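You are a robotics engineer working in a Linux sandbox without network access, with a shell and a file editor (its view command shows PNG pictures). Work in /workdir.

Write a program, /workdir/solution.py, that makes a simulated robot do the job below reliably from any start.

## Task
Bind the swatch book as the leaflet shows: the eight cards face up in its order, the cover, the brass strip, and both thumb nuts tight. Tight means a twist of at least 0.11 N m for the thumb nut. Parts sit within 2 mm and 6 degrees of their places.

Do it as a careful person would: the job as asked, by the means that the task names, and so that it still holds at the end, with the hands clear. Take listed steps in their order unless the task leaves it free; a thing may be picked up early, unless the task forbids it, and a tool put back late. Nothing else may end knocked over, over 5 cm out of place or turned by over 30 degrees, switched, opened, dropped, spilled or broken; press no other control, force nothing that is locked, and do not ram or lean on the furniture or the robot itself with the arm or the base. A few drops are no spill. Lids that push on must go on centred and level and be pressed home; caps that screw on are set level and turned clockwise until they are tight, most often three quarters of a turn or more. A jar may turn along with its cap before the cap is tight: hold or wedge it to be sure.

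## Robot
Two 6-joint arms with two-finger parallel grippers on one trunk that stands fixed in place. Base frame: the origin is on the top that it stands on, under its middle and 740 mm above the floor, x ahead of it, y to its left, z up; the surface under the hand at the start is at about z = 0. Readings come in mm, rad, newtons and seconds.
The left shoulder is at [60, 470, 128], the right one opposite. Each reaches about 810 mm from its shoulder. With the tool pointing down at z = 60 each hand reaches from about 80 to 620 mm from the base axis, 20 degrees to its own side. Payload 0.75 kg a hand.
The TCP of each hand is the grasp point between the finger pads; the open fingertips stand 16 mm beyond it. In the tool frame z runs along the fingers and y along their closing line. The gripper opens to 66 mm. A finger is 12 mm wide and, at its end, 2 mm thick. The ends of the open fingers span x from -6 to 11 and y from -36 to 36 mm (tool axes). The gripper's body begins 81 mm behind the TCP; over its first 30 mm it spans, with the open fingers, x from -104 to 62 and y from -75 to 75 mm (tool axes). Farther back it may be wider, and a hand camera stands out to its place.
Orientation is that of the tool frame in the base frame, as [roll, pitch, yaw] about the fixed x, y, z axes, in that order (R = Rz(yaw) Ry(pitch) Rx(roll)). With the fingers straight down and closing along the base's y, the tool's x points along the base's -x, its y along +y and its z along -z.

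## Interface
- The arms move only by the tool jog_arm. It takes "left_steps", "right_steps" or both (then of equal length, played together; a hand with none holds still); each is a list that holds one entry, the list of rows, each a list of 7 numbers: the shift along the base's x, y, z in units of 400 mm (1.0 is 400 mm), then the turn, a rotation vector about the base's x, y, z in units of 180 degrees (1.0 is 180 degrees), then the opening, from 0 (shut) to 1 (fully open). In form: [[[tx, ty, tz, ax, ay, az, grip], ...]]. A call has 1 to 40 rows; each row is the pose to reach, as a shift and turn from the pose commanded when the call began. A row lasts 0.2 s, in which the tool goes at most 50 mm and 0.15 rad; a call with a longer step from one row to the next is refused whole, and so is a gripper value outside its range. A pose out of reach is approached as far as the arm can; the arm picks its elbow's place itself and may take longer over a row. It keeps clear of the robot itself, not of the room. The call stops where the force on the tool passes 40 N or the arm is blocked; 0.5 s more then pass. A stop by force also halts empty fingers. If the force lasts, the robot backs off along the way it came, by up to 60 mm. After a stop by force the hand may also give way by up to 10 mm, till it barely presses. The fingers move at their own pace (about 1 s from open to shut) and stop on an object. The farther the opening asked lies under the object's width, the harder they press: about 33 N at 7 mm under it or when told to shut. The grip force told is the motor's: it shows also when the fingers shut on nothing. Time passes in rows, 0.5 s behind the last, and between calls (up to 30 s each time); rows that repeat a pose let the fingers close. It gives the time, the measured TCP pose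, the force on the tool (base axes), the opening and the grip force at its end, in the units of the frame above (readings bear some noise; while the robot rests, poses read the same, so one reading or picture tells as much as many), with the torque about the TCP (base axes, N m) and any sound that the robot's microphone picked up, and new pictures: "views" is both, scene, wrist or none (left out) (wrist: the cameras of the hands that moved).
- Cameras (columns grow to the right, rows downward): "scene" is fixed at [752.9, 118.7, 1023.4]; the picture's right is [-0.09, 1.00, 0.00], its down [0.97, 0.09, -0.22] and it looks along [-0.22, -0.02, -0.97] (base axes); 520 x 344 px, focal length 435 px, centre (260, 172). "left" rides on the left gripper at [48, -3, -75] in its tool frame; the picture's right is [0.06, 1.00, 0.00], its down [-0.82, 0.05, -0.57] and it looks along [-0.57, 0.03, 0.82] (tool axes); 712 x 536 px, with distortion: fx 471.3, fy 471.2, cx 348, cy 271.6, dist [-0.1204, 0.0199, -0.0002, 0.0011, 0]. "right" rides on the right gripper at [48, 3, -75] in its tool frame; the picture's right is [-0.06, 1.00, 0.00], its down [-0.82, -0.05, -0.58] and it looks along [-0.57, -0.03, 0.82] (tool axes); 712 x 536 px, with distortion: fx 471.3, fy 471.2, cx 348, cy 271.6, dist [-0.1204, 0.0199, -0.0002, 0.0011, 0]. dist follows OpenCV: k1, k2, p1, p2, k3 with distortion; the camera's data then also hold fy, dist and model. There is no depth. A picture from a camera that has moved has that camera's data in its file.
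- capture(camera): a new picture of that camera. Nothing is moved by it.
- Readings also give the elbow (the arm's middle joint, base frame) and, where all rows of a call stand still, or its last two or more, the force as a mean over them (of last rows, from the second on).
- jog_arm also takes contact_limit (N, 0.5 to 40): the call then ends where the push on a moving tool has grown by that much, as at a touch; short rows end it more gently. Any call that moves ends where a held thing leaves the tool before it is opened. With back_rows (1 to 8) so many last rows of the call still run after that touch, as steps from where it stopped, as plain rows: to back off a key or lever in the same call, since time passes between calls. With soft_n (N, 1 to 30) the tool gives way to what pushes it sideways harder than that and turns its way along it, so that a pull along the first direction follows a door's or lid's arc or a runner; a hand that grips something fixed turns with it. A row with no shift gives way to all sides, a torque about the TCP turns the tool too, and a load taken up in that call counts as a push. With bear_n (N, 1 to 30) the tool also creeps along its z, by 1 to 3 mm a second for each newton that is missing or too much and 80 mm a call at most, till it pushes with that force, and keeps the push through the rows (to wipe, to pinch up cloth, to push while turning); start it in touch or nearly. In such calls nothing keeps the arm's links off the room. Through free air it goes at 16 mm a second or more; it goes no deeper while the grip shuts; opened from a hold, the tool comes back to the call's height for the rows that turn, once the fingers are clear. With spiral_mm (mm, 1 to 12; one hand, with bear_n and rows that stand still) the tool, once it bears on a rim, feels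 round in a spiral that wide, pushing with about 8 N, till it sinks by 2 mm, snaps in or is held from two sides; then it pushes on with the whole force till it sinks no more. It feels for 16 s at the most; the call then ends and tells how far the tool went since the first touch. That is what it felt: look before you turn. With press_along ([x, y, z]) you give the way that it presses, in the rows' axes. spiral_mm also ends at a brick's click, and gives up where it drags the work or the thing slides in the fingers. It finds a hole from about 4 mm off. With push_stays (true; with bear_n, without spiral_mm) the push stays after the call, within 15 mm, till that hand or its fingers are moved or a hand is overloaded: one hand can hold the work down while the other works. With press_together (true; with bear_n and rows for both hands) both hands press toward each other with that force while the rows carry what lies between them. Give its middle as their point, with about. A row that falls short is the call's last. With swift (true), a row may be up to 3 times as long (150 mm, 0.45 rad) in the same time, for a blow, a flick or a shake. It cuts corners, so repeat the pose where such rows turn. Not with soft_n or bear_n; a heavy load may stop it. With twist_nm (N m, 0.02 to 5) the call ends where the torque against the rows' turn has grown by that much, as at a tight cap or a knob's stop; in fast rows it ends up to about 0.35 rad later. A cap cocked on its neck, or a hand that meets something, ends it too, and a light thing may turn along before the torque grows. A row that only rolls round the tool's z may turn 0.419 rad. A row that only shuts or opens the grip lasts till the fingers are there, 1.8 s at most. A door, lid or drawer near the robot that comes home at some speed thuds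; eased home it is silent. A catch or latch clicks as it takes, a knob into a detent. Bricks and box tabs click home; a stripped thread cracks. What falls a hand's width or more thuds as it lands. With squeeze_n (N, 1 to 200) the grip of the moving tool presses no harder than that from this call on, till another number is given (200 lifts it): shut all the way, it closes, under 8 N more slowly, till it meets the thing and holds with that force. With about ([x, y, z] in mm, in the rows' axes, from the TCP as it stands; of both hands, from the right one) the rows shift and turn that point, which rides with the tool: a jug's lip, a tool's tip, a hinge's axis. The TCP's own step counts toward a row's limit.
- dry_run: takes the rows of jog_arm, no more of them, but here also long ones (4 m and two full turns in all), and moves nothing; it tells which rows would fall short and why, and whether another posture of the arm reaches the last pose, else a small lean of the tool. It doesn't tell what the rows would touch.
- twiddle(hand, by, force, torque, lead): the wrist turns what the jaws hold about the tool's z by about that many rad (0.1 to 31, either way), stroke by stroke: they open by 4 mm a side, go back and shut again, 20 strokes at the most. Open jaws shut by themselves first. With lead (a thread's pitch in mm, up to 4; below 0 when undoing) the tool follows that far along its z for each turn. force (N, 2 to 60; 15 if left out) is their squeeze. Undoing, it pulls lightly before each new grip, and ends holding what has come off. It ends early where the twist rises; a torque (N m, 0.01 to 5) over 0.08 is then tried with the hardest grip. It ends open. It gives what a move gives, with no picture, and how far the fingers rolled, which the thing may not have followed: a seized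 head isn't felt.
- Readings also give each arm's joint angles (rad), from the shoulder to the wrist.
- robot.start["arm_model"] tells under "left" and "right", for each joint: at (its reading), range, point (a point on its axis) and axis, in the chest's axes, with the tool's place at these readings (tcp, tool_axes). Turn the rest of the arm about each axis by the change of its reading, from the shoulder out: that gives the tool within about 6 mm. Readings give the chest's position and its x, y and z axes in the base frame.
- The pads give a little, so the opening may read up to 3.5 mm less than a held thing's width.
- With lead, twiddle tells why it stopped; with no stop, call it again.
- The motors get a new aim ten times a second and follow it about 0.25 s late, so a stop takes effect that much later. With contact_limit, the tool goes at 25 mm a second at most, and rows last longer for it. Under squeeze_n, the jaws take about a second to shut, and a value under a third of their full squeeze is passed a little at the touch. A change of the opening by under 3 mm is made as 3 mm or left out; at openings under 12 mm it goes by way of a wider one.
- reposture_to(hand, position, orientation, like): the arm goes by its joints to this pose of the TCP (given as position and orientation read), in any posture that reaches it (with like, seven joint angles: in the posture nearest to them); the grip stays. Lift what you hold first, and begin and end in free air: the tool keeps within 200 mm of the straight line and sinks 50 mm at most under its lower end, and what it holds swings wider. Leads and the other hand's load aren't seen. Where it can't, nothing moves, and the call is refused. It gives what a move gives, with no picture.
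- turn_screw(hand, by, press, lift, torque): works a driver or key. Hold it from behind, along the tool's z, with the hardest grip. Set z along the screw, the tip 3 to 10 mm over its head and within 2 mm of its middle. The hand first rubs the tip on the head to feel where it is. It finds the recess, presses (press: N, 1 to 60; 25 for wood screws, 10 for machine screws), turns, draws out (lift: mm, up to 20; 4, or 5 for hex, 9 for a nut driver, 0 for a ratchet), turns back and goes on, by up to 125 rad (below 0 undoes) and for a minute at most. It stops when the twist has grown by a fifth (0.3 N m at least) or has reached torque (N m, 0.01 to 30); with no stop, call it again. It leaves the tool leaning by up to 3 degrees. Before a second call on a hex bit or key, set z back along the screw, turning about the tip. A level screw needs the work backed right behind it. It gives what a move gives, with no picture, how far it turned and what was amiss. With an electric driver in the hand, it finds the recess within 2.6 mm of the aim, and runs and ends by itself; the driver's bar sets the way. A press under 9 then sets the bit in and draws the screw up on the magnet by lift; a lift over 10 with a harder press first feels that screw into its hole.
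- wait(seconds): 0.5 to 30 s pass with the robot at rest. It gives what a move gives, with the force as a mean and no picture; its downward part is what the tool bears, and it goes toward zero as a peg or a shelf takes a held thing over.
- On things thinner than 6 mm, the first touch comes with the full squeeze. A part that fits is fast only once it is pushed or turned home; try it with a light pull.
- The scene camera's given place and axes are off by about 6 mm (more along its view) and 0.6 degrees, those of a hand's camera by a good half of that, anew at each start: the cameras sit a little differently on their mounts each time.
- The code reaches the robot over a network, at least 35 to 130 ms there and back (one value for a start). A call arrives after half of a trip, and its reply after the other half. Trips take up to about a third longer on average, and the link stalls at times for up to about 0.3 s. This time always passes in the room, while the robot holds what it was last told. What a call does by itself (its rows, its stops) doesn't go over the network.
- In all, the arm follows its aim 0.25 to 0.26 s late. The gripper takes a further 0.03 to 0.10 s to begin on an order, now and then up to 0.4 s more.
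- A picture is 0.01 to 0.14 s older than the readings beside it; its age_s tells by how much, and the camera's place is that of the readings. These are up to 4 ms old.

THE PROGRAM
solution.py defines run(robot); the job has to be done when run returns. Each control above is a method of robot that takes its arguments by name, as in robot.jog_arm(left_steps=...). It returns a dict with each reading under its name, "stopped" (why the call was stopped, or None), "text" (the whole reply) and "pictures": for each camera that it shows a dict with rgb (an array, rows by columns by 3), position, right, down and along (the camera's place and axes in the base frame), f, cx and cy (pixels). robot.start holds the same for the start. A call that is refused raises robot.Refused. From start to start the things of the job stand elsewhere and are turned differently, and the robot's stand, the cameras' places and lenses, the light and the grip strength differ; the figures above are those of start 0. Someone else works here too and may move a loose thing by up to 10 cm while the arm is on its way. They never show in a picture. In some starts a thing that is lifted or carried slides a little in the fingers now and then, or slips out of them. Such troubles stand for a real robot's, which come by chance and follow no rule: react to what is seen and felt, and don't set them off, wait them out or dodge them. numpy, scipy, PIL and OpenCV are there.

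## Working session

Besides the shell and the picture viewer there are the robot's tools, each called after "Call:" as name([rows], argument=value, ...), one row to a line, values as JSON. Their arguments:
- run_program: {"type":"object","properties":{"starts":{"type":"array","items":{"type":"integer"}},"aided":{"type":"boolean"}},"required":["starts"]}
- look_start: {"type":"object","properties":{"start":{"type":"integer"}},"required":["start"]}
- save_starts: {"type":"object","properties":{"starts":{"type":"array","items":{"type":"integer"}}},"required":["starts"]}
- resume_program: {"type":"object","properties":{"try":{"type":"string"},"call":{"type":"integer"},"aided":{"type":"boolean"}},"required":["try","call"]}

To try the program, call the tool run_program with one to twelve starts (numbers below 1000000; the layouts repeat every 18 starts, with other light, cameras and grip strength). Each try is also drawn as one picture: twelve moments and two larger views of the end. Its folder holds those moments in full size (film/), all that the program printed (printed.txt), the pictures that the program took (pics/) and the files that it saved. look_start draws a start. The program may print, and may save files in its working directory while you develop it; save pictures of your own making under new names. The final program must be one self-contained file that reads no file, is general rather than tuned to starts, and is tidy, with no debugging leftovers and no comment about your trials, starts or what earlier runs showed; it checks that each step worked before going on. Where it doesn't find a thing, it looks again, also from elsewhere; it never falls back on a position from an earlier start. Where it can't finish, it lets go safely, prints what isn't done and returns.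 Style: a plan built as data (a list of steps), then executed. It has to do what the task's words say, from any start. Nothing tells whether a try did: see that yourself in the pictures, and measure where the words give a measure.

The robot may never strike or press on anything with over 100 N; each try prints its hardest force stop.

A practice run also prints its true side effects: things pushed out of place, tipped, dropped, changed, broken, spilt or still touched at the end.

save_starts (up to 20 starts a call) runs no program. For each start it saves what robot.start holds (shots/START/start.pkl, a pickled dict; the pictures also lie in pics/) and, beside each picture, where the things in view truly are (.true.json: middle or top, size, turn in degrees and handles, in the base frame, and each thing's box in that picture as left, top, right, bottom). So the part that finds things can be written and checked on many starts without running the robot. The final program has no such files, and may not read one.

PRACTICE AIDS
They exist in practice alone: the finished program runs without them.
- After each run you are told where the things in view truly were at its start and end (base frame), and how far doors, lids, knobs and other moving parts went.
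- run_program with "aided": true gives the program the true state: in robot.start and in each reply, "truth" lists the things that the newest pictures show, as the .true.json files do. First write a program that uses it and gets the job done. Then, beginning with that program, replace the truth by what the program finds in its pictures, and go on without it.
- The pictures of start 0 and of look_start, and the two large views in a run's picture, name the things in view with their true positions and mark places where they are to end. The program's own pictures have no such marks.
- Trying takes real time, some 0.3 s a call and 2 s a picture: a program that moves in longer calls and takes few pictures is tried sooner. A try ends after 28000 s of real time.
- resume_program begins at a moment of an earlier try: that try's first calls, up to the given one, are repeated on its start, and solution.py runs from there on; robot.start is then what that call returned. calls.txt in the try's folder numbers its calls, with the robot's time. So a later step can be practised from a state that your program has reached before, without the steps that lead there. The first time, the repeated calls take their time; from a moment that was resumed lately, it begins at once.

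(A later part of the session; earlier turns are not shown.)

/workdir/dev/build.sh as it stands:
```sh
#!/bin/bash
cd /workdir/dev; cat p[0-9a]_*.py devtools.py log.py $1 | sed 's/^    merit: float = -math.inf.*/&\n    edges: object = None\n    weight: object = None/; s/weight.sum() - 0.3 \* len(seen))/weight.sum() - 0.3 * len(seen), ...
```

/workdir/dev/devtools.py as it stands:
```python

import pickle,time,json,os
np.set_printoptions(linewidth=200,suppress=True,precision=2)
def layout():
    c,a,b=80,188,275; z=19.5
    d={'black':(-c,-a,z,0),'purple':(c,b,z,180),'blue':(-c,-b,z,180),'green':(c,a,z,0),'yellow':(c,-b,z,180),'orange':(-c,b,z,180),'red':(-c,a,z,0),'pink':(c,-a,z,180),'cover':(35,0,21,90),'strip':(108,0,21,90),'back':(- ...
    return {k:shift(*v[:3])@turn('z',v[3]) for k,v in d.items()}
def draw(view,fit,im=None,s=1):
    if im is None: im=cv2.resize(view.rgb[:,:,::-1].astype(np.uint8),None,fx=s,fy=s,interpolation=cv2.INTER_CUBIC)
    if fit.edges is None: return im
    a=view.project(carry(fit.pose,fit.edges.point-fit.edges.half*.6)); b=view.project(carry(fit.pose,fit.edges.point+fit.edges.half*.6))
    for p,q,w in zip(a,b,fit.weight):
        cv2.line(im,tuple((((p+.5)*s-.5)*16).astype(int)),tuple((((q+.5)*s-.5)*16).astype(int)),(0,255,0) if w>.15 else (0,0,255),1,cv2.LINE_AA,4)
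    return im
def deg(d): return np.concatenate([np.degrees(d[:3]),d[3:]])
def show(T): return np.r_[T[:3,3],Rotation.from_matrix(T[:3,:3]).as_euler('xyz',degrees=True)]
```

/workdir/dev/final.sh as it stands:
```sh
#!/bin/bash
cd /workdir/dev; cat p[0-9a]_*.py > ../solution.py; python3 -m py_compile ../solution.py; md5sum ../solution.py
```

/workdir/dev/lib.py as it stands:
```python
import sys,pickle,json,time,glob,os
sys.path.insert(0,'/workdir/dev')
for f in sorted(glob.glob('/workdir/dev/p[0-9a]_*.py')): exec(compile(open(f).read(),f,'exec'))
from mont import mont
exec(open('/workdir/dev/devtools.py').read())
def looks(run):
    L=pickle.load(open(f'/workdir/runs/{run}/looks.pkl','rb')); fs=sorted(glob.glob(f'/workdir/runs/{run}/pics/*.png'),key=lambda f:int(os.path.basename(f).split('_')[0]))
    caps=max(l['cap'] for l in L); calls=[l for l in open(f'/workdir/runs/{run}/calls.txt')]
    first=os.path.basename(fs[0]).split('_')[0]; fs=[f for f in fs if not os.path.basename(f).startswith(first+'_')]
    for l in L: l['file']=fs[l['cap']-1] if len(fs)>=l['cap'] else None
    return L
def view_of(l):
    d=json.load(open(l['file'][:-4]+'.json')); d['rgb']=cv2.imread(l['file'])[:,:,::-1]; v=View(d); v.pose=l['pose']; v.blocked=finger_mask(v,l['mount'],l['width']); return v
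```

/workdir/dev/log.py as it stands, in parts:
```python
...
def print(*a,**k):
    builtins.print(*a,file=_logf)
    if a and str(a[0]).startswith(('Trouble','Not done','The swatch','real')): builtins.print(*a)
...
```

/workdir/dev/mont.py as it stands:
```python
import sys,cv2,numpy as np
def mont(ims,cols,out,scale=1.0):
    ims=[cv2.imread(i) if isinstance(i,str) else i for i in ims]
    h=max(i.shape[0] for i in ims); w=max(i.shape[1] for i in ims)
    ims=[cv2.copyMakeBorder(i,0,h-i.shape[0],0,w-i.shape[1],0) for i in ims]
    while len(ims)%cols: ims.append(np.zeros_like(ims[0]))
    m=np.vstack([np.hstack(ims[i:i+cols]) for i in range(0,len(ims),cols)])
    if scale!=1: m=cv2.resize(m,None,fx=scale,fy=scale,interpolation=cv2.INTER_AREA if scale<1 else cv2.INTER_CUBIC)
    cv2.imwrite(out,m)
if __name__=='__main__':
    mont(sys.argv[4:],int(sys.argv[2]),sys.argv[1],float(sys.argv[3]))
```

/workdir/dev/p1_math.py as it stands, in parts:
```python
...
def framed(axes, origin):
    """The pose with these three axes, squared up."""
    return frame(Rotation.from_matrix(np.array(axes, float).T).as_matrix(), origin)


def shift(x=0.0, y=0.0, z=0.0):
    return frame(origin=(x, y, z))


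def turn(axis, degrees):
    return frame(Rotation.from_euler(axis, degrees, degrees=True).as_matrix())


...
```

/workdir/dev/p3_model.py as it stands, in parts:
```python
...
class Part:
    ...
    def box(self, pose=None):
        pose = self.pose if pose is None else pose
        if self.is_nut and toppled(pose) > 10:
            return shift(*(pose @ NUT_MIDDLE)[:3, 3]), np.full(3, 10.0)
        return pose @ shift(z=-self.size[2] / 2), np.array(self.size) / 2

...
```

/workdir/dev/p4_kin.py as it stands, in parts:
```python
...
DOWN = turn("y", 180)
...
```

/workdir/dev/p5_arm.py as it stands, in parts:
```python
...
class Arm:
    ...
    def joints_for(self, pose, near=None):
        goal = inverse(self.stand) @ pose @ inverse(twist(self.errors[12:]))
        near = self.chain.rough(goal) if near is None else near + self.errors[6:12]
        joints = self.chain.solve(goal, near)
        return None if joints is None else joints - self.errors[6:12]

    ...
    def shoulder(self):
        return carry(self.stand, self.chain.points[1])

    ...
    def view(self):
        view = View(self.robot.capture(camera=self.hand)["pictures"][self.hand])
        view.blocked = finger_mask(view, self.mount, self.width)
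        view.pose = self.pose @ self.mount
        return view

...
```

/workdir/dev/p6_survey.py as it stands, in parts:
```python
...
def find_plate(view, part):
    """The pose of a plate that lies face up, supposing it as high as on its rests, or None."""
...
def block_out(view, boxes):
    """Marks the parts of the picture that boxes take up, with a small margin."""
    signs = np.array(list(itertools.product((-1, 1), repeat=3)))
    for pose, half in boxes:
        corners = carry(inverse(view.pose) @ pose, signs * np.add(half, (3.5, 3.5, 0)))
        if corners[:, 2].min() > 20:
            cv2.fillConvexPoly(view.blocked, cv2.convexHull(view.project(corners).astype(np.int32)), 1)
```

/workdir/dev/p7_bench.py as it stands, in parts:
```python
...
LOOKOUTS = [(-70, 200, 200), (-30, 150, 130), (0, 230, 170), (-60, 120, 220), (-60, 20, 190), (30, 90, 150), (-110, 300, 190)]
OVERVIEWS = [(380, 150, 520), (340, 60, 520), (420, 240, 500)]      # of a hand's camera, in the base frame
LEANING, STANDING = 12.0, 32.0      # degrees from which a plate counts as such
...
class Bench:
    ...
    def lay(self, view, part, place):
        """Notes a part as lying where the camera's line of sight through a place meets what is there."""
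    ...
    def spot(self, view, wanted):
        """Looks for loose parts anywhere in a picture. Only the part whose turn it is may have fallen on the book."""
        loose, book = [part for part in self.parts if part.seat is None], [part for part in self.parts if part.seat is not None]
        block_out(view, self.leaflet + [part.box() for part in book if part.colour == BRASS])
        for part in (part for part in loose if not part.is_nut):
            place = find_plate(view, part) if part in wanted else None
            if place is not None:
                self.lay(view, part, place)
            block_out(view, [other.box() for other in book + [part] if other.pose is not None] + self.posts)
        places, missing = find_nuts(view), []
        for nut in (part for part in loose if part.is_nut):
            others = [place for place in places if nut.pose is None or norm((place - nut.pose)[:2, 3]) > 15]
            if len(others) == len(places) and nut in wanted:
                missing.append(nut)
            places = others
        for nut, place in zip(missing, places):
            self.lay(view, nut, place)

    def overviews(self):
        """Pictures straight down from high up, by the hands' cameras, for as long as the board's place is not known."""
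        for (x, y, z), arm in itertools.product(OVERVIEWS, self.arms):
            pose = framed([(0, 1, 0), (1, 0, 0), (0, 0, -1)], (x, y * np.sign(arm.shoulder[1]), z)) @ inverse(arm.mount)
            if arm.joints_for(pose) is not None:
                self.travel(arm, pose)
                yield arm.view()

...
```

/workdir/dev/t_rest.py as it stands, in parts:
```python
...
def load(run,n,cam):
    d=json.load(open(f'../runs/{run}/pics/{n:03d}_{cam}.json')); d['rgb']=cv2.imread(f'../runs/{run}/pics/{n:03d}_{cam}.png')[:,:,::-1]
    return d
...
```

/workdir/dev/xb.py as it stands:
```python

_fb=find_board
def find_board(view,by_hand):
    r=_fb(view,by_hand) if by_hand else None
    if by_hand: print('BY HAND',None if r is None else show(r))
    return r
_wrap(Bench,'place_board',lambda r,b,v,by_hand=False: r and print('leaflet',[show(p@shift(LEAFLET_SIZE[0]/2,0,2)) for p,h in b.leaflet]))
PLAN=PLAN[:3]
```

```bash
cd /workdir/dev; python - <<'EOF'
s=open('p7_bench.py').read()
old=s[s.index('        for part in (part for part in loose if not part.is_nut):'):s.index('        places, missing = find_nuts')]
new='''        plates, on_book = [part for part in loose if not part.is_nut], [part.box() for part in book] + self.posts
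        for part in sorted(plates, key=lambda part: -np.ptp(part.colour)):      # dull ones are the likeliest to be mistaken
            blocked = view.blocked.copy()
            block_out(view, [] if part is plates[0] else on_book)
            place, view.blocked = find_plate(view, part) if part in wanted else None, blocked
            if place is not None:
                self.lay(view, part, place)
            block_out(view, [] if part.pose is None else [part.box()])
        block_out(view, on_book if plates else [])
'''
open('p7_bench.py','w').write(s.replace(old,new))
EOF
cat p4_kin.py | sed -n 1,61p; cat > t_ov.py <<'EOF'
from lib import *
class R: pass
r=R(); r.start=pickle.load(open('../shots/0/start.pkl','rb')); find_board=lambda v,h: None; b=Bench(r)
for arm in b.arms:
  for tl in (0,10,20,30):
    print(arm.hand,tl,[(x,y,z) for z in (400,440,480,520) for x in (300,380) for y in (60,150,240) if arm.joints_for(framed([(0, 1, 0), (1, 0, 0), (0, 0, -1)], (x, y * np.sign(arm.shoulder[1]), z)) @turn('x',-tl)@ inverse(arm.mount)) is not None])
print((framed([(0, 1, 0), (1, 0, 0), (0, 0, -1)],(0,0,0))@turn('x',-20))[:3,2])
EOF
python t_ov.py
```

```text
# ---------------------------------------------------------------------------
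# Arms
# ---------------------------------------------------------------------------

JOINTS = [0, 1, 3, 4, 5, 6]
DOWN = turn("y", 180)


class Chain:
    """The kinematics of one arm, in the base frame."""

    def __init__(self, model, chest):
        self.home = np.array(model["at"], float)[JOINTS]
        self.limits = np.array(model["range"], float)[JOINTS]
        self.points = carry(chest, np.array(model["point"], float)[JOINTS])
        axes = np.array(model["axis"], float)[JOINTS] @ chest[:3, :3].T
        self.axes = axes / np.linalg.norm(axes, axis=1, keepdims=True)
        self.tool = chest @ framed(model["tool_axes"], model["tcp"])
        self.wrist = carry(inverse(self.tool), self.points[4])
        self.length = norm(self.points[2] - self.points[1]) + norm(self.points[4] - self.points[2])

    def links(self, joints):
        """The tool's pose, and each joint's axis and point."""
        pose, axes, points = np.eye(4), [], []
        spins = Rotation.from_rotvec(self.axes * (joints - self.home)[:, None]).as_matrix()
        for axis, point, spin in zip(self.axes, self.points, spins):
            axes.append(pose[:3, :3] @ axis)
            points.append(carry(pose, point))
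            pose = pose @ frame(spin, point - spin @ point)
        return pose @ self.tool, np.array(axes), np.array(points)

    def forward(self, joints):
        return self.links(joints)[0]

    def jacobian(self, joints):
        pose, axes, points = self.links(joints)
        return pose, np.vstack([axes.T, np.cross(axes, pose[:3, 3] - points).T])

    def rough(self, goal):
        """A posture with the elbow up and the hand down that faces the goal."""
        joints = np.array([0.0, 0.3, 1.0, 0.0, 1.7, 0.0])
        _, axes, points = self.links(joints)
        now, wanted = points[4] - points[1], carry(goal, (0, 0, -200)) - points[1]
        joints[0] = np.angle(complex(*wanted[:2]) / complex(*now[:2])) * np.sign(axes[0][2])
        pose, axes, _ = self.links(joints)
        joints[5] = np.angle(complex(*goal[:2, 1]) / complex(*pose[:2, 1])) * np.sign(axes[5][2])
        return joints

    def solve(self, goal, near):
        """Joint angles for a pose, starting from the given ones; None where it is out of reach."""
        joints, scale = np.array(near, float), np.array([200.0] * 3 + [1.0] * 3)
        for _ in range(60):
            pose, jacobian = self.jacobian(joints)
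            miss, jacobian = gap(pose, goal) * scale, jacobian * scale[:, None]
            if norm(miss) < 0.005:
                return joints
            step = np.linalg.solve(jacobian.T @ jacobian + np.eye(6) * min(norm(miss), 20.0) ** 2, jacobian.T @ miss)
            joints = np.clip(joints + step * min(1.0, 0.4 / max(norm(step), 1e-9)), *self.limits.T)
        return None
left 0 []
left 10 []
left 20 []
left 30 []
right 0 []
right 10 []
right 20 []
right 30 []
[ 0.34  0.   -0.94]
```

```bash
cd /workdir/dev; cat > t_ov.py <<'EOF'
from lib import *
class R: pass
r=R(); r.start=pickle.load(open('../shots/0/start.pkl','rb')); find_board=lambda v,h: None; b=Bench(r)
for arm in b.arms[:1]:
  print(arm.chain.limits)
  for tl in (0,10):
    print(arm.hand,tl,[(x,y,z) for z in (240,270,300,330) for x in (230,270,310) for y in (60,150,240) if arm.joints_for(shift(x, y * np.sign(arm.shoulder[1]), z) @turn('y',tl)@ DOWN) is not None])
EOF
python t_ov.py
```

```text
[[-3.05  3.05]
 [-1.82  1.22]
 [ 0.03  3.11]
 [-3.05  3.05]
 [-1.83  2.2 ]
 [-3.05  3.05]]
left 0 []
left 10 []
```

```bash
cd /workdir/dev; cat > t_ov.py <<'EOF'
from lib import *
class R: pass
r=R(); r.start=pickle.load(open('../shots/0/start.pkl','rb')); b=Bench(r)
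for arm in b.arms[:1]:
  arm.board=np.eye(4)
  for tl in (0,10,20):
    print(arm.hand,tl,[(x,y,z) for z in (270,300,330,360) for x in (230,290) for y in (60,150,240) if arm.joints_for(shift(x, y * np.sign(arm.shoulder[1]), z) @turn('y',tl)@ DOWN) is not None])
    print((turn('y',tl)@DOWN@arm.mount)[:3,2:].T)
EOF
python t_ov.py
```

```text
left 0 [(230, 60, 270), (230, 150, 270), (230, 240, 270), (290, 60, 270), (290, 150, 270), (290, 240, 270), (230, 60, 300), (230, 150, 300), (230, 240, 300), (290, 60, 300), (290, 150, 300), (290, 240, 300), (230, 60, 330), (230, 150, 330), (230, 240, 330), (290, 150, 330), (290, 240, 330), (230, 150, 360), (230, 240, 360), (290, 150, 360), (290, 240, 360)]
[[  0.57   0.03  -0.82]
 [-46.95  -1.95  78.07]]
left 10 [(230, 60, 270), (230, 150, 270), (230, 240, 270), (290, 60, 270), (290, 150, 270), (290, 240, 270), (230, 60, 300), (230, 150, 300), (230, 240, 300), (290, 150, 300), (290, 240, 300), (230, 150, 330), (230, 240, 330), (290, 150, 330), (290, 240, 330), (230, 150, 360), (230, 240, 360), (290, 240, 360)]
[[  0.42   0.03  -0.91]
 [-32.68  -1.95  85.03]]
left 20 [(230, 60, 270), (230, 150, 270), (230, 240, 270), (290, 150, 270), (290, 240, 270), (230, 60, 300), (230, 150, 300), (230, 240, 300), (290, 150, 300), (290, 240, 300), (230, 150, 330), (230, 240, 330), (290, 240, 330)]
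[[  0.26   0.03  -0.97]
 [-17.42  -1.95  89.42]]
```

```bash
cd /workdir/dev; python - <<'EOF'
s=open('p7_bench.py').read()
s=s.replace("OVERVIEWS = [(380, 150, 520), (340, 60, 520), (420, 240, 500)]      # of a hand's camera, in the base frame","OVERVIEWS = [(240, 150, 340), (230, 60, 300), (280, 240, 340)]      # in the base frame")
s=s.replace("pose = framed([(0, 1, 0), (1, 0, 0), (0, 0, -1)], (x, y * np.sign(arm.shoulder[1]), z)) @ inverse(arm.mount)","pose = shift(x, y * np.sign(arm.shoulder[1]), z) @ turn(\"y\", 10) @ DOWN")
s=s.replace("Pictures straight down from high up, by the hands' cameras, for as long as the board's place is not known.","Pictures by the hands' cameras from high up, while the board's place is not known.")
open('p7_bench.py','w').write(s)
EOF
(python t_board2.py 0 > /tmp/b0.txt 2>&1 & python t_board2.py 1 > /tmp/b1.txt 2>&1; wait); cat /tmp/b0.txt /tmp/b1.txt | sort -k2,2n -k1,1n | awk '!/\] \[\] 2 \[[0-7], [0-7]\] leaf 1/' | cut -c1-250; ./build.sh xb.py
```

```text
5058 0 [(8, [(264, 0.58), (164, 0.36)]), (617, [(35, 0.15), (14, 0.06)])] [] 2 [None, None] leaf 1
5006 2 [(6, [(272, 0.57), (175, 0.37)]), (574, [(63, 0.2), (75, 0.29)])] [] 2 [0, None] leaf 1
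6 6 [(14, [(281, 0.59), (165, 0.35)]), (617, [(42, 0.22), (41, 0.28)])] [] 2 [3, None] leaf 1
5034 12 [(10, [(260, 0.57), (163, 0.36)]), (617, [(49, 0.15), (48, 0.14)])] [('orange', None)] 2 [1, 152] leaf 1
```

Call:
run_program(starts=[5040,5042], aided=true)

```text
start 5040: the program ran to its end; ended at 450 s after 263 calls; force stops 0; side effects: none; picture: runs/053_start5040/film.png
truly, at the start (base frame, mm): black swatch card middle [380.0, -88.0, 18.0], turned 0.0 degrees; purple swatch card middle [540.0, 375.0, 18.0], turned 180.0 degrees; blue swatch card middle [380.0, -175.0, 18.0], turned 180.0 degrees; green swatch card middle [540.0, 288.0, 18.0], turned 0.0 degrees; yellow swatch card middle [540.0, -175.0, 18.0], turned 180.0 degrees; orange swatch card middle [380.0, 375.0, 18.0], turned 180.0 degrees; red swatch card middle [380.0, 288.0, 18.0], turned 0.0 degrees; pink swatch card middle [540.0, -88.0, 18.0], turned 180.0 degrees; swatch book cover middle [495.0, 100.0, 19.0], turned 90.0 degrees; brass strip middle [568.0, 100.0, 19.0], turned 90.0 degrees; thumb nut middle [315.0, -23.0, 16.0], turned -88.0 degrees; thumb nut middle [356.0, 217.0, 16.0], turned 23.0 degrees; swatch book leaflet middle [178.0, 74.0, 133.0], turned 93.0 degrees; swatch book back middle [385.0, 100.0, 32.0], turned 90.0 degrees; swatch work board middle [460.0, 100.0, 9.0], turned 90.0 degrees
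truly, at the end (base frame, mm): black swatch card middle [386.0, 100.0, 18.0], turned 90.0 degrees; purple swatch card middle [385.0, 102.0, 21.0], turned 90.0 degrees; blue swatch card middle [380.0, -175.0, 18.0], turned 180.0 degrees; green swatch card middle [540.0, 288.0, 18.0], turned 0.0 degrees; yellow swatch card middle [540.0, -175.0, 18.0], turned 180.0 degrees; orange swatch card middle [380.0, 375.0, 18.0], turned 180.0 degrees; red swatch card middle [380.0, 288.0, 18.0], turned 0.0 degrees; pink swatch card middle [540.0, -88.0, 18.0], turned 180.0 degrees; swatch book cover middle [495.0, 100.0, 19.0], turned 90.0 degrees; brass strip middle [568.0, 100.0, 19.0], turned 90.0 degrees; thumb nut middle [315.0, -23.0, 16.0], turned -88.0 degrees; thumb nut middle [356.0, 217.0, 16.0], turned 23.0 degrees; swatch book back middle [385.0, 101.0, 32.0], turned 90.0 degrees; swatch work board middle [460.0, 100.0, 9.0], turned 90.0 degrees
The swatch book is bound.
real 368.4086654186249 cpu 24.103328904

start 5042: the program ran to its end; ended at 451 s after 219 calls; force stops 0; side effects: none; picture: runs/053_start5042/film.png
truly, at the start (base frame, mm): black swatch card middle [380.0, -138.0, 18.0], turned 0.0 degrees; purple swatch card middle [540.0, 325.0, 18.0], turned 180.0 degrees; blue swatch card middle [380.0, -225.0, 18.0], turned 180.0 degrees; green swatch card middle [540.0, 238.0, 18.0], turned 0.0 degrees; yellow swatch card middle [540.0, -225.0, 18.0], turned 180.0 degrees; orange swatch card middle [380.0, 325.0, 18.0], turned 180.0 degrees; red swatch card middle [380.0, 238.0, 18.0], turned 0.0 degrees; pink swatch card middle [540.0, -138.0, 18.0], turned 180.0 degrees; swatch book cover middle [495.0, 50.0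, 19.0], turned 90.0 degrees; brass strip middle [568.0, 50.0, 19.0], turned 90.0 degrees; thumb nut middle [312.0, 105.0, 16.0], turned -103.0 degrees; thumb nut middle [369.0, 173.0, 16.0], turned 21.0 degrees; swatch book leaflet middle [171.0, 25.0, 133.0], turned 88.0 degrees; swatch book back middle [385.0, 50.0, 32.0], turned 90.0 degrees; swatch work board middle [460.0, 50.0, 9.0], turned 90.0 degrees
truly, at the end (base frame, mm): black swatch card middle [385.0, 50.0, 18.0], turned 90.0 degrees; purple swatch card middle [384.0, 50.0, 21.0], turned 90.0 degrees; blue swatch card middle [380.0, -225.0, 18.0], turned 180.0 degrees; green swatch card middle [540.0, 238.0, 18.0], turned 0.0 degrees; yellow swatch card middle [540.0, -225.0, 18.0], turned 180.0 degrees; orange swatch card middle [380.0, 325.0, 18.0], turned 180.0 degrees; red swatch card middle [380.0, 238.0, 18.0], turned 0.0 degrees; pink swatch card middle [540.0, -138.0, 18.0], turned 180.0 degrees; swatch book cover middle [495.0, 50.0, 19.0], turned 90.0 degrees; brass strip middle [568.0, 50.0, 19.0], turned 90.0 degrees; thumb nut middle [312.0, 105.0, 16.0], turned -103.0 degrees; thumb nut middle [369.0, 173.0, 16.0], turned 21.0 degrees
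Trouble with 'put the black on the posts': it does not pass its check
The swatch book is bound.
real 260.1086268424988 cpu 15.78830496
```

```bash
cd /workdir; dev/final.sh; md5sum solution.py; grep -n "BY HAND\|leaflet" runs/053_start504*/log.txt | cut -c1-170; grep -n "Trouble" -B22 -A22 runs/053_start5042/log.txt | cut -c1-170
```

```text
2a09baed57859e22e4fbb0e69272020a  ../solution.py
2a09baed57859e22e4fbb0e69272020a  solution.py
runs/053_start5040/log.txt:2:BY HAND [462.47 122.27   0.     0.     0.    -1.94]
runs/053_start5040/log.txt:3:leaflet [array([-184. ,  -24. ,    0. ,   -0. ,   63.2,    3. ])]
runs/053_start5042/log.txt:2:BY HAND None
runs/053_start5042/log.txt:3:BY HAND None
runs/053_start5042/log.txt:4:BY HAND None
runs/053_start5042/log.txt:5:BY HAND [464.1   56.12   0.     0.     0.     2.28]
runs/053_start5042/log.txt:6:leaflet [array([-192. ,  -32. ,    0. ,    0. ,   63.2,   -3. ])]
38-  o22 register r24 20 0.56 d [-0.11  0.08 -0.04 -0.26 -0.46  0.18]
39-  o22 match black r40 85 1.00 d [-0.06 -0.06  0.11  0.38 -0.   -0.05]
40-  o23 register r24 81 0.70 d [-0.35  0.42 -0.   -0.14  5.58  0.31]
41-  o23 match black r40 85 1.00 d [ 0.04  0.21  0.01  0.02  0.02 -0.18]
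42-[126 297s] come_down right [ 0.13  0.2   0.19  0.17 -0.01  0.49]
43-  o24 register r24 93 0.89 d [-0.11  0.12  0.04 -0.2   0.39 -0.14]
44-  o24 match black r40 85 1.00 d [ 0.04  0.02  0.    0.01 -0.   -0.01]
45-     off_posts 0.53 h 41.4 [ 0.16  0.4  43.66 -0.13  0.21 -0.14]
46-[129 299s] sink right [ 0.21  0.13  0.1  -0.13  0.58  1.28]
47-[131 302s] sink right [ 0.1   0.24  0.21 -0.52  0.09  0.09]
48-  o25 register r24 94 0.88 d [-0.05  0.05  0.04 -0.09 -0.17 -0.16]
49-  o25 match black r40 85 1.00 d [-0.03  0.02  0.01  0.02  0.   -0.  ]
50-     off_posts 0.91 h 31.2 [-0.02 -0.76 33.59 -0.25  0.14 -0.19]
51-[136 308s] sink right [ 0.38  0.05  0.2  -0.61  0.77 -0.04]
52-  o26 register r24 206 0.78 d [-0.01  0.11 -0.05  0.32  0.13  0.23]
53-  o26 match black r24 82 0.85 d [10.56 -0.35 -0.02 -0.65 -1.16  5.61]
54-  o26 locate_posts r12 31 0.94 d [-0.    0.    0.1  -0.32 -0.17  0.  ]
55-     back [-74.83  -0.32  17.    -0.     0.    90.1 ]
56-     off_posts 1.00 h 9.2 [-0.33 -0.99  8.01 10.56 -0.34 -0.15]
57-  o27 register r24 203 0.76 d [-0.01  0.05 -0.04  0.09  0.04  0.2 ]
58-  o27 match black r50 80 0.82 d [ 0.52 -0.12  0.02 -0.23  0.03  0.29]
59-  LOCATE black True [-73.77  -0.99  25.77  11.95   0.18  89.91] top 12 [([-78.0, -3.0, 18.0], 90.0, 0)]
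60:Trouble with 'put the black on the posts': it does not pass its check
61-CHECKPOINT 141 313s before recover
62-survey [('black', [-74.0, -1.0, 90.0]), ('purple', None), ('blue', None), ('green', None), ('yellow', None), ('orange', None), ('red', None), ('pink', None), ('cover',
63-  o28 register r24 210 0.77 d [ 0.16 -0.01  0.    0.45 -1.09 -0.37]
64-  o28 match black r24 94 0.85 d [ 0.67  0.1  -0.21 -0.29 -0.94 -0.58]
65-  o28 locate_posts r12 39 0.95 d [-0.    0.   -0.03  0.39 -0.07 -0.  ]
66-     back [-74.76   0.07  17.    -0.     0.    90.07]
67-     off_posts 1.15 h -0.3 [-0.67 -0.87  1.82  0.67  0.1  -0.17]
68-  o29 register r24 217 0.78 d [ 0.    0.03 -0.07  0.08  0.02  0.  ]
69-  o29 match black r50 93 0.84 d [-0.    0.06  0.03  0.02 -0.03 -0.09]
70-  LOCATE black True [-74.04   2.01  25.38  10.7    0.02  89.97] top 11 [([-78.0, -3.0, 18.0], 90.0, 0)]
71-CHECKPOINT 158 350s put the purple on the posts t193
72-survey [('purple', None), ('blue', None), ('green', None), ('yellow', None), ('orange', None), ('red', None), ('pink', None), ('cover', None), ('strip', None), ('first
73-  o30 register r24 217 0.44 d [ 0.    0.03 -0.03 -0.09 -0.14  0.01]
74-  o31 register r24 216 0.56 d [-0.05 -0.08 -0.03 -0.1  -0.05 -0.08]
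75-== purple S left c0.0 lean-0 off-0 from [ 80.  275.   19.4   0.    0.  180. ] 
76-  o32 register r24 26 0.52 d [-0.03  0.02  0.06 -0.85 -0.96 -0.67]
77-  o32 match purple r50 116 1.00 d [ 0.47  0.24 -0.08 -0.43  0.02 -0.55]
78-[180 390s] come_down left [ 0.2  -0.07 -0.02  0.23 -0.51  0.9 ]
79-  o33 register r24 24 0.69 d [ 0.02  0.01  0.01 -0.17 -0.39 -0.11]
80-  o33 match purple r50 121 0.99 d [-0.08 -0.3   0.08 -0.    0.06  0.03]
81-[185 396s] sink left [ 0.24  0.25  0.1  -0.02  0.79  0.62]
82-[186 398s] grip 53.2 10.5
```

```bash
cd /workdir/runs/053_start5042; python ../../dev/mont.py /tmp/m.png 2 1 o26.jpg o28.jpg
```

```text
[ WARN:0@0.006] global loadsave.cpp:275 findDecoder imread_('o26.jpg'): can't open/read file: check file path/integrity
[ WARN:0@0.006] global loadsave.cpp:275 findDecoder imread_('o28.jpg'): can't open/read file: check file path/integrity
Traceback (most recent call last):
  File "/workdir/runs/053_start5042/../../dev/mont.py", line 11, in <module>
    mont(sys.argv[4:],int(sys.argv[2]),sys.argv[1],float(sys.argv[3]))
    ~~~~^^^^^^^^^^^^^^^^^^^^^^^^^^^^^^^^^^^^^^^^^^^^^^^^^^^^^^^^^^^^^^
  File "/workdir/runs/053_start5042/../../dev/mont.py", line 4, in mont
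    h=max(i.shape[0] for i in ims); w=max(i.shape[1] for i in ims)
  File "/workdir/runs/053_start5042/../../dev/mont.py", line 4, in <genexpr>
    h=max(i.shape[0] for i in ims); w=max(i.shape[1] for i in ims)
          ^^^^^^^
AttributeError: 'NoneType' object has no attribute 'shape'
```

View /tmp/m.png

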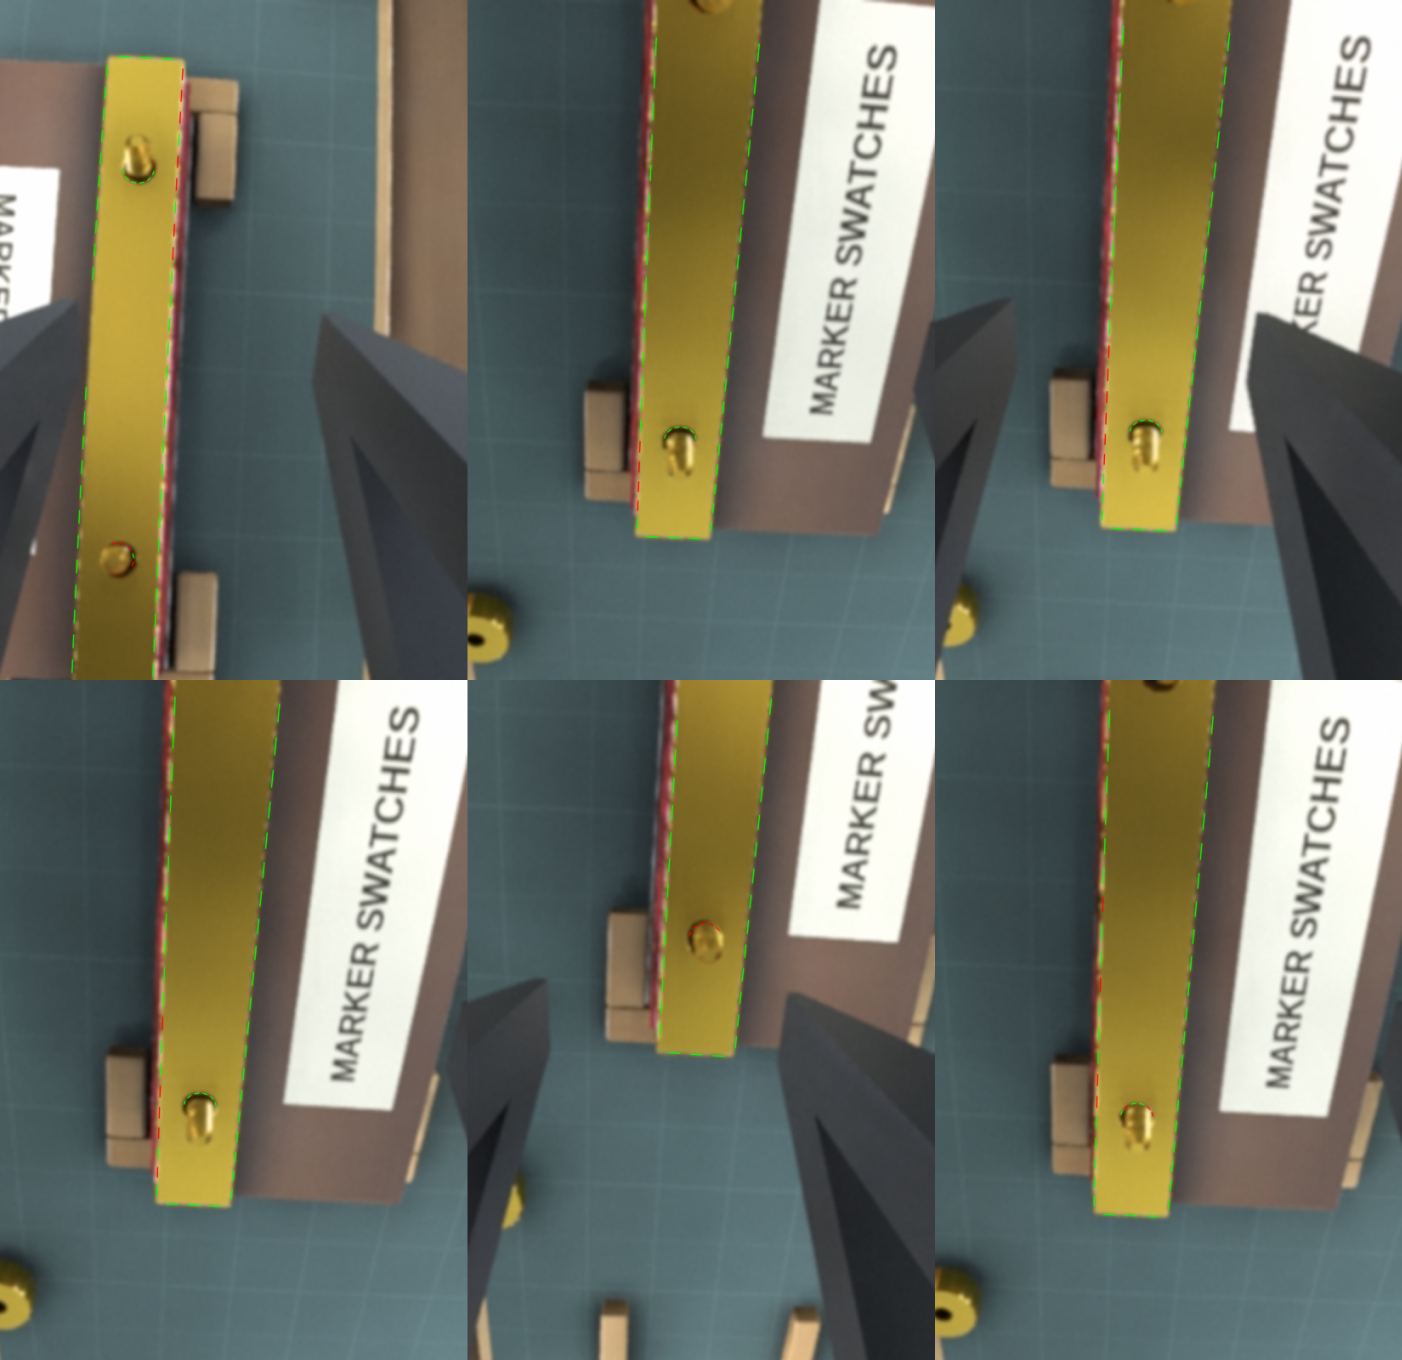

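```bash
cd /workdir/runs/053_start5042; python ../../dev/mont.py /tmp/m2.png 2 1.2 o026.jpg o028.jpg
```

```text
(no output)
```

View /tmp/m2.png

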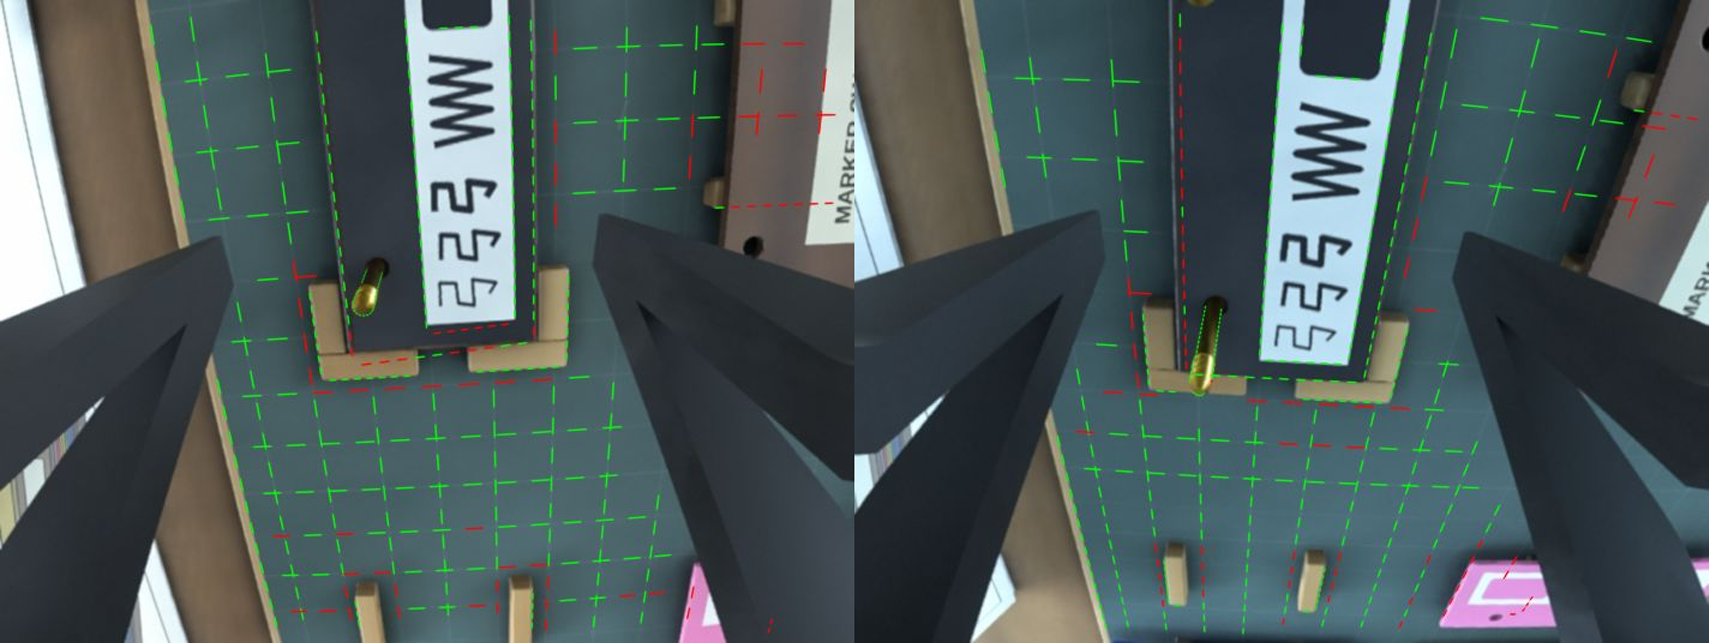

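```bash
cd /workdir/dev; ./build.sh; md5sum ../solution.py
```

```text
28a1039bf9dffb105ca493e110e724aa  ../solution.py
```

Call:
run_program(starts=[5058,5017,5033,5006], aided=true)

```text
start 5058: the program ran to its end; ended at 1918 s after 1089 calls; force stops 0; side effects: none; picture: runs/054_start5058/film.png
truly, at the start (base frame, mm): black swatch card middle [380.0, -88.0, 18.0], turned 0.0 degrees; purple swatch card middle [540.0, 375.0, 18.0], turned -180.0 degrees; blue swatch card middle [380.0, -175.0, 18.0], turned -180.0 degrees; green swatch card middle [540.0, 288.0, 18.0], turned 0.0 degrees; yellow swatch card middle [540.0, -175.0, 18.0], turned -180.0 degrees; orange swatch card middle [380.0, 375.0, 18.0], turned -180.0 degrees; red swatch card middle [380.0, 288.0, 18.0], turned 0.0 degrees; pink swatch card middle [540.0, -88.0, 18.0], turned -180.0 degrees; swatch book cover middle [495.0, 100.0, 19.0], turned 90.0 degrees; brass strip middle [568.0, 100.0, 19.0], turned 90.0 degrees; thumb nut middle [315.0, -23.0, 16.0], turned -88.0 degrees; thumb nut middle [356.0, 217.0, 16.0], turned 23.0 degrees; swatch book leaflet middle [178.0, 74.0, 133.0], turned 93.0 degrees; swatch book back middle [385.0, 100.0, 32.0], turned 90.0 degrees; swatch work board middle [460.0, 100.0, 9.0], turned 90.0 degrees
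truly, at the end (base frame, mm): black swatch card middle [385.0, 98.0, 18.0], turned 89.0 degrees; purple swatch card middle [386.0, 99.0, 21.0], turned 90.0 degrees; blue swatch card middle [386.0, 98.0, 23.0], turned 88.0 degrees; green swatch card middle [386.0, 99.0, 26.0], turned 89.0 degrees; yellow swatch card middle [386.0, 98.0, 28.0], turned 89.0 degrees; orange swatch card middle [386.0, 99.0, 31.0], turned 89.0 degrees; red swatch card middle [385.0, 99.0, 33.0], turned 89.0 degrees; pink swatch card middle [386.0, 98.0, 36.0], turned 89.0 degrees; swatch book cover middle [386.0, 98.0, 39.0], turned 89.0 degrees; brass strip middle [368.0, 99.0, 43.0], turned 89.0 degrees; thumb nut middle [367.0, 59.0, 51.0], turned 122.0 degrees; thumb nut middle [368.0, 139.0, 51.0], turned 4.0 degrees; swatch book back middle [386.0, 99.0, 32.0], turned 89.0 degrees; swatch work board middle [461.0, 100.0, 9.0], turned 90.0 degrees; swatch book leaflet middle [178.0, 74.0, 133.0], turned 93.0 degrees
Trouble with 'put the yellow on the posts': the yellow is not to be found where a hand can get at it
The swatch book is bound.
real 2404.3165152072906 cpu 81.878854015

start 5017: the program ran to its end; ended at 1716 s after 996 calls; force stops 0; side effects: none; picture: runs/054_start5017/film.png
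truly, at the start (base frame, mm): black swatch card middle [380.0, -88.0, 18.0], turned 0.0 degrees; purple swatch card middle [540.0, 375.0, 18.0], turned 180.0 degrees; blue swatch card middle [380.0, -175.0, 18.0], turned 180.0 degrees; green swatch card middle [540.0, 288.0, 18.0], turned 0.0 degrees; yellow swatch card middle [540.0, -175.0, 18.0], turned 180.0 degrees; orange swatch card middle [380.0, 375.0, 18.0], turned 180.0 degrees; red swatch card middle [380.0, 288.0, 18.0], turned 0.0 degrees; pink swatch card middle [540.0, -88.0, 18.0], turned 180.0 degrees; swatch book cover middle [495.0, 100.0, 19.0], turned 90.0 degrees; brass strip middle [568.0, 100.0, 19.0], turned 90.0 degrees; thumb nut middle [338.0, 212.0, 16.0], turned -121.0 degrees; thumb nut middle [378.0, 227.0, 16.0], turned 13.0 degrees; swatch book leaflet middle [175.0, 98.0, 133.0], turned 88.0 degrees; swatch book back middle [385.0, 100.0, 32.0], turned 90.0 degrees; swatch work board middle [460.0, 100.0, 9.0], turned 90.0 degrees
truly, at the end (base frame, mm): black swatch card middle [385.0, 100.0, 18.0], turned 89.0 degrees; purple swatch card middle [385.0, 99.0, 21.0], turned 89.0 degrees; blue swatch card middle [385.0, 99.0, 23.0], turned 89.0 degrees; green swatch card middle [385.0, 100.0, 26.0], turned 89.0 degrees; yellow swatch card middle [385.0, 100.0, 28.0], turned 90.0 degrees; orange swatch card middle [385.0, 100.0, 31.0], turned 89.0 degrees; pink swatch card middle [385.0, 98.0, 36.0], turned 89.0 degrees; swatch book cover middle [386.0, 100.0, 39.0], turned 89.0 degrees; brass strip middle [367.0, 99.0, 43.0], turned 89.0 degrees; thumb nut middle [368.0, 139.0, 51.0], turned -150.0 degrees; thumb nut middle [367.0, 59.0, 51.0], turned -27.0 degrees;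 swatch book back middle [385.0, 99.0, 32.0], turned 89.0 degrees; swatch work board middle [460.0, 100.0, 9.0], turned 90.0 degrees; swatch book leaflet middle [175.0, 98.0, 133.0], turned 88.0 degrees
The swatch book is bound.
real 2076.0917592048645 cpu 59.314259555

start 5033: the program ran to its end; ended at 1577 s after 924 calls; force stops 0; side effects: none; picture: runs/054_start5033/film.png
truly, at the start (base frame, mm): black swatch card middle [380.0, -88.0, 18.0], turned 0.0 degrees; purple swatch card middle [540.0, 375.0, 18.0], turned 180.0 degrees; blue swatch card middle [380.0, -175.0, 18.0], turned 180.0 degrees; green swatch card middle [540.0, 288.0, 18.0], turned 0.0 degrees; yellow swatch card middle [540.0, -175.0, 18.0], turned 180.0 degrees; orange swatch card middle [380.0, 375.0, 18.0], turned 180.0 degrees; red swatch card middle [380.0, 288.0, 18.0], turned 0.0 degrees; pink swatch card middle [540.0, -88.0, 18.0], turned 180.0 degrees; swatch book cover middle [495.0, 100.0, 19.0], turned 90.0 degrees; brass strip middle [568.0, 100.0, 19.0], turned 90.0 degrees; thumb nut middle [318.0, 8.0, 16.0], turned -60.0 degrees; thumb nut middle [325.0, 66.0, 16.0], turned -93.0 degrees; swatch book back middle [385.0, 100.0, 32.0], turned 90.0 degrees; swatch book leaflet middle [179.0, 112.0, 133.0], turned 90.0 degrees; swatch work board middle [460.0, 100.0, 9.0], turned 90.0 degrees
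truly, at the end (base frame, mm): black swatch card middle [388.0, 97.0, 18.0], turned 90.0 degrees; blue swatch card middle [387.0, 97.0, 23.0], turned 90.0 degrees; green swatch card middle [387.0, 96.0, 26.0], turned 90.0 degrees; yellow swatch card middle [388.0, 97.0, 28.0], turned 90.0 degrees; orange swatch card middle [388.0, 97.0, 31.0], turned 90.0 degrees; red swatch card middle [388.0, 96.0, 33.0], turned 90.0 degrees; pink swatch card middle [388.0, 97.0, 36.0], turned 90.0 degrees; swatch book cover middle [389.0, 97.0, 39.0], turned 90.0 degrees; brass strip middle [370.0, 97.0, 43.0], turned 90.0 degrees; thumb nut middle [370.0, 137.0, 51.0], turned -3.0 degrees; thumb nut middle [370.0, 57.0, 51.0], turned -144.0 degrees; swatch book back middle [388.0, 97.0, 32.0], turned 90.0 degrees; swatch work board middle [463.0, 98.0, 9.0], turned 90.0 degrees; swatch book leaflet middle [179.0, 112.0, 133.0], turned 90.0 degrees
The swatch book is bound.
real 2188.252618789673 cpu 52.314949552

start 5006: the program ran to its end; ended at 1825 s after 1080 calls; force stops 0; side effects: none; picture: runs/054_start5006/film.png
truly, at the start (base frame, mm): black swatch card middle [380.0, -138.0, 18.0], turned 0.0 degrees; purple swatch card middle [540.0, 325.0, 18.0], turned 180.0 degrees; blue swatch card middle [380.0, -225.0, 18.0], turned 180.0 degrees; green swatch card middle [540.0, 238.0, 18.0], turned 0.0 degrees; yellow swatch card middle [540.0, -225.0, 18.0], turned 180.0 degrees; orange swatch card middle [380.0, 325.0, 18.0], turned 180.0 degrees; red swatch card middle [380.0, 238.0, 18.0], turned 0.0 degrees; pink swatch card middle [540.0, -138.0, 18.0], turned 180.0 degrees; swatch book cover middle [495.0, 50.0, 19.0], turned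 90.0 degrees; brass strip middle [568.0, 50.0, 19.0], turned 90.0 degrees; thumb nut middle [312.0, 105.0, 16.0], turned -103.0 degrees; thumb nut middle [369.0, 173.0, 16.0], turned 21.0 degrees; swatch book leaflet middle [171.0, 25.0, 133.0], turned 88.0 degrees; swatch book back middle [385.0, 50.0, 32.0], turned 90.0 degrees; swatch work board middle [460.0, 50.0, 9.0], turned 90.0 degrees
truly, at the end (base frame, mm): black swatch card middle [385.0, 49.0, 18.0], turned 89.0 degrees; purple swatch card middle [385.0, 49.0, 21.0], turned 89.0 degrees; blue swatch card middle [385.0, 49.0, 23.0], turned 89.0 degrees; green swatch card middle [385.0, 49.0, 26.0], turned 89.0 degrees; red swatch card middle [385.0, 49.0, 33.0], turned 89.0 degrees; pink swatch card middle [386.0, 50.0, 36.0], turned 90.0 degrees; swatch book cover middle [386.0, 50.0, 39.0], turned 90.0 degrees; brass strip middle [368.0, 49.0, 43.0], turned 89.0 degrees; thumb nut middle [368.0, 90.0, 51.0], turned -118.0 degrees; thumb nut middle [367.0, 10.0, 51.0], turned -17.0 degrees
The swatch book is bound.
real 2366.9639892578125 cpu 65.1100661
```

```bash
cd /workdir; dev/final.sh; uptime; ps aux --sort=-%cpu | head -4 | cut -c1-150; df -h /workdir | tail -1; grep -n "CHECKPOINT.*yellow" -A75 runs/054_start5058/log.txt | grep -v "register" | cut -c1-200 | head -70; grep -h "wrench 0\|wrench -" runs/054_*/log.txt | awk '{printf "%s ",$NF}'
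```

```text
2a09baed57859e22e4fbb0e69272020a  ../solution.py
 05:44:21 up 1 day,  4:03,  0 users,  load average: 0.00, 0.00, 0.00
USER       PID %CPU %MEM    VSZ   RSS TTY      STAT START   TIME COMMAND
root         1  0.3  0.3  67044 14160 ?        S<Ll  2026   5:05 /process_api --firecracker-init --addr 0.0.0.0:2024 --max-ws-buffer-size 32768 --bloc
root     11241  0.2  0.0      0     0 ?        I    01:29   0:38 [kdamond.0]
/dev/vda        252G  6.4G   75G   8% /
135:CHECKPOINT 243 397s put the yellow on the posts t306
136-survey [('yellow', None), ('orange', [-80.0, 275.0, 180.0]), ('red', [-80.0, 188.0, 0.0]), ('pink', [80.0, -188.0, 180.0]), ('cover', [35.0, 0.0, 90.0]), ('strip', [110.0, 2.0, 90.0]), ('first ', 
148-Trouble with 'put the yellow on the posts': the yellow is not to be found where a hand can get at it
149-CHECKPOINT 279 476s before recover
150-survey [('yellow', None), ('orange', [-80.0, 275.0, 180.0]), ('red', [-80.0, 188.0, 0.0]), ('pink', [80.0, -188.0, 180.0]), ('cover', [35.0, 0.0, 90.0]), ('strip', [110.0, 2.0, 90.0]), ('first ', 
152-  o53 match yellow r24 54 0.47 d [-0.36 -0.27  0.46  0.29 -0.83 -2.34]
153-survey [('yellow', None), ('orange', [-80.0, 275.0, 180.0]), ('red', [-80.0, 188.0, 0.0]), ('pink', [80.0, -188.0, 180.0]), ('cover', [35.0, 0.0, 90.0]), ('strip', [110.0, 2.0, 90.0]), ('first ', 
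165-== yellow R right c8.4 lean-5 off24 from [  76.44 -275.25   23.21   11.96    0.    180.  ] via [ -80.  -275.    19.4    0.     0.   180. ]
167-  o66 match yellow r50 159 1.00 d [-11.45  -0.05  -0.01  -3.76  -1.06  -3.97]
168-== yellow R right c7.9 lean-0 off24 from [  80.2  -275.03   19.1     0.51   -0.05  179.99] via [ -80.  -275.    19.4    0.     0.   180. ]
170-  o67 match yellow r50 145 1.00 d [-0.48  0.05 -0.   -0.14  0.   -0.26]
171-[336 598s] come_down right [ 0.05  0.51  0.09  0.49 -0.34 -1.64]
173-  o68 match yellow r50 146 1.00 d [ 0.01  0.04  0.01  0.   -0.06  0.1 ]
174-[342 604s] sink right [ 0.1   0.54  0.16 -0.62  0.35  0.58]
175-[343 606s] grip 53.4 10.2
177-  o69 match yellow r40 151 1.00 d [-0.03  0.08  0.67 -0.25 -0.32 -0.01]
179-  o70 match yellow r40 144 0.95 d [ 0.14 -0.07 -0.01  0.01  0.01  0.07]
180-[352 622s] come_down right [-0.27  0.07  0.29 -0.88 -0.14 -0.46]
181-[356 627s] sink right [-0.36  0.09  0.23  0.98 -0.67  0.78]
183-  o71 match yellow r50 161 1.00 d [-0.06  0.05  0.01 -0.11 -0.14 -0.26]
184-== yellow S right c3.2 lean25 off-26 from [ -81.28 -274.54   19.14   -0.06    0.05  179.78] 
186-  o72 match yellow r50 101 0.97 d [ 0.1  -0.08  0.    0.41  0.07  0.3 ]
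187-[368 649s] come_down right [-0.03 -0.46 -0.04 -0.62  0.5  -1.02]
189-  o73 match yellow r50 92 1.00 d [ 0.57  0.07 -0.06 -0.11 -0.13 -0.4 ]
190-[373 654s] sink right [-0.6  -0.48  0.24  0.4  -0.25  0.25]
191-[374 656s] grip 53.4 11.5
193-  o74 match yellow r40 78 1.00 d [-0.04 -0.16  0.34  0.86  0.05 -0.12]
195-  o75 match yellow r40 73 0.94 d [ 0.59 -0.18 -0.01 -0.2  -0.03 -0.06]
196-[387 680s] come_down right [-0.55  1.    0.1  -0.55 -0.74  1.61]
198-  o76 match yellow r40 77 0.99 d [-0.13  0.07  0.01  0.04  0.    0.01]
199-     off_posts 1.23 h 40.7 [ 0.87 -0.69 43.13 -1.13 -0.48 -0.1 ]
200-[393 691s] come_down right [-0.35 -0.37  0.36  0.8  -0.07  1.58]
202-  o77 match yellow r40 78 1.00 d [-0.14  0.05  0.01  0.03  0.01  0.03]
203-     off_posts 0.87 h 40.8 [ 0.17  0.57 42.96  0.24 -0.3  -0.35]
204-[395 692s] sink right [-0.41 -0.24  0.35  0.32 -0.23 -0.4 ]
205-[398 696s] sink right [-0.52 -0.18  0.41 -0.13  0.4   0.4 ]
207-  o78 match yellow r40 73 0.94 d [ 0.37 -0.34 -0.06 -0.15 -0.04  0.  ]
208-     off_posts 0.73 h 32.0 [-0.46 -0.36 33.66  0.55 -0.86 -0.48]
209-[404 701s] sink right [-0.86 -0.59  0.61 -0.63  0.69  0.68]
0.149 0.360 0.340 0.125 0.335 0.330 0.123 0.348 0.413 0.078 0.344 0.394 0.141 0.336 0.300 0.088 0.295 0.297 0.133 0.373 0.360 0.155 0.322 0.387 
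```

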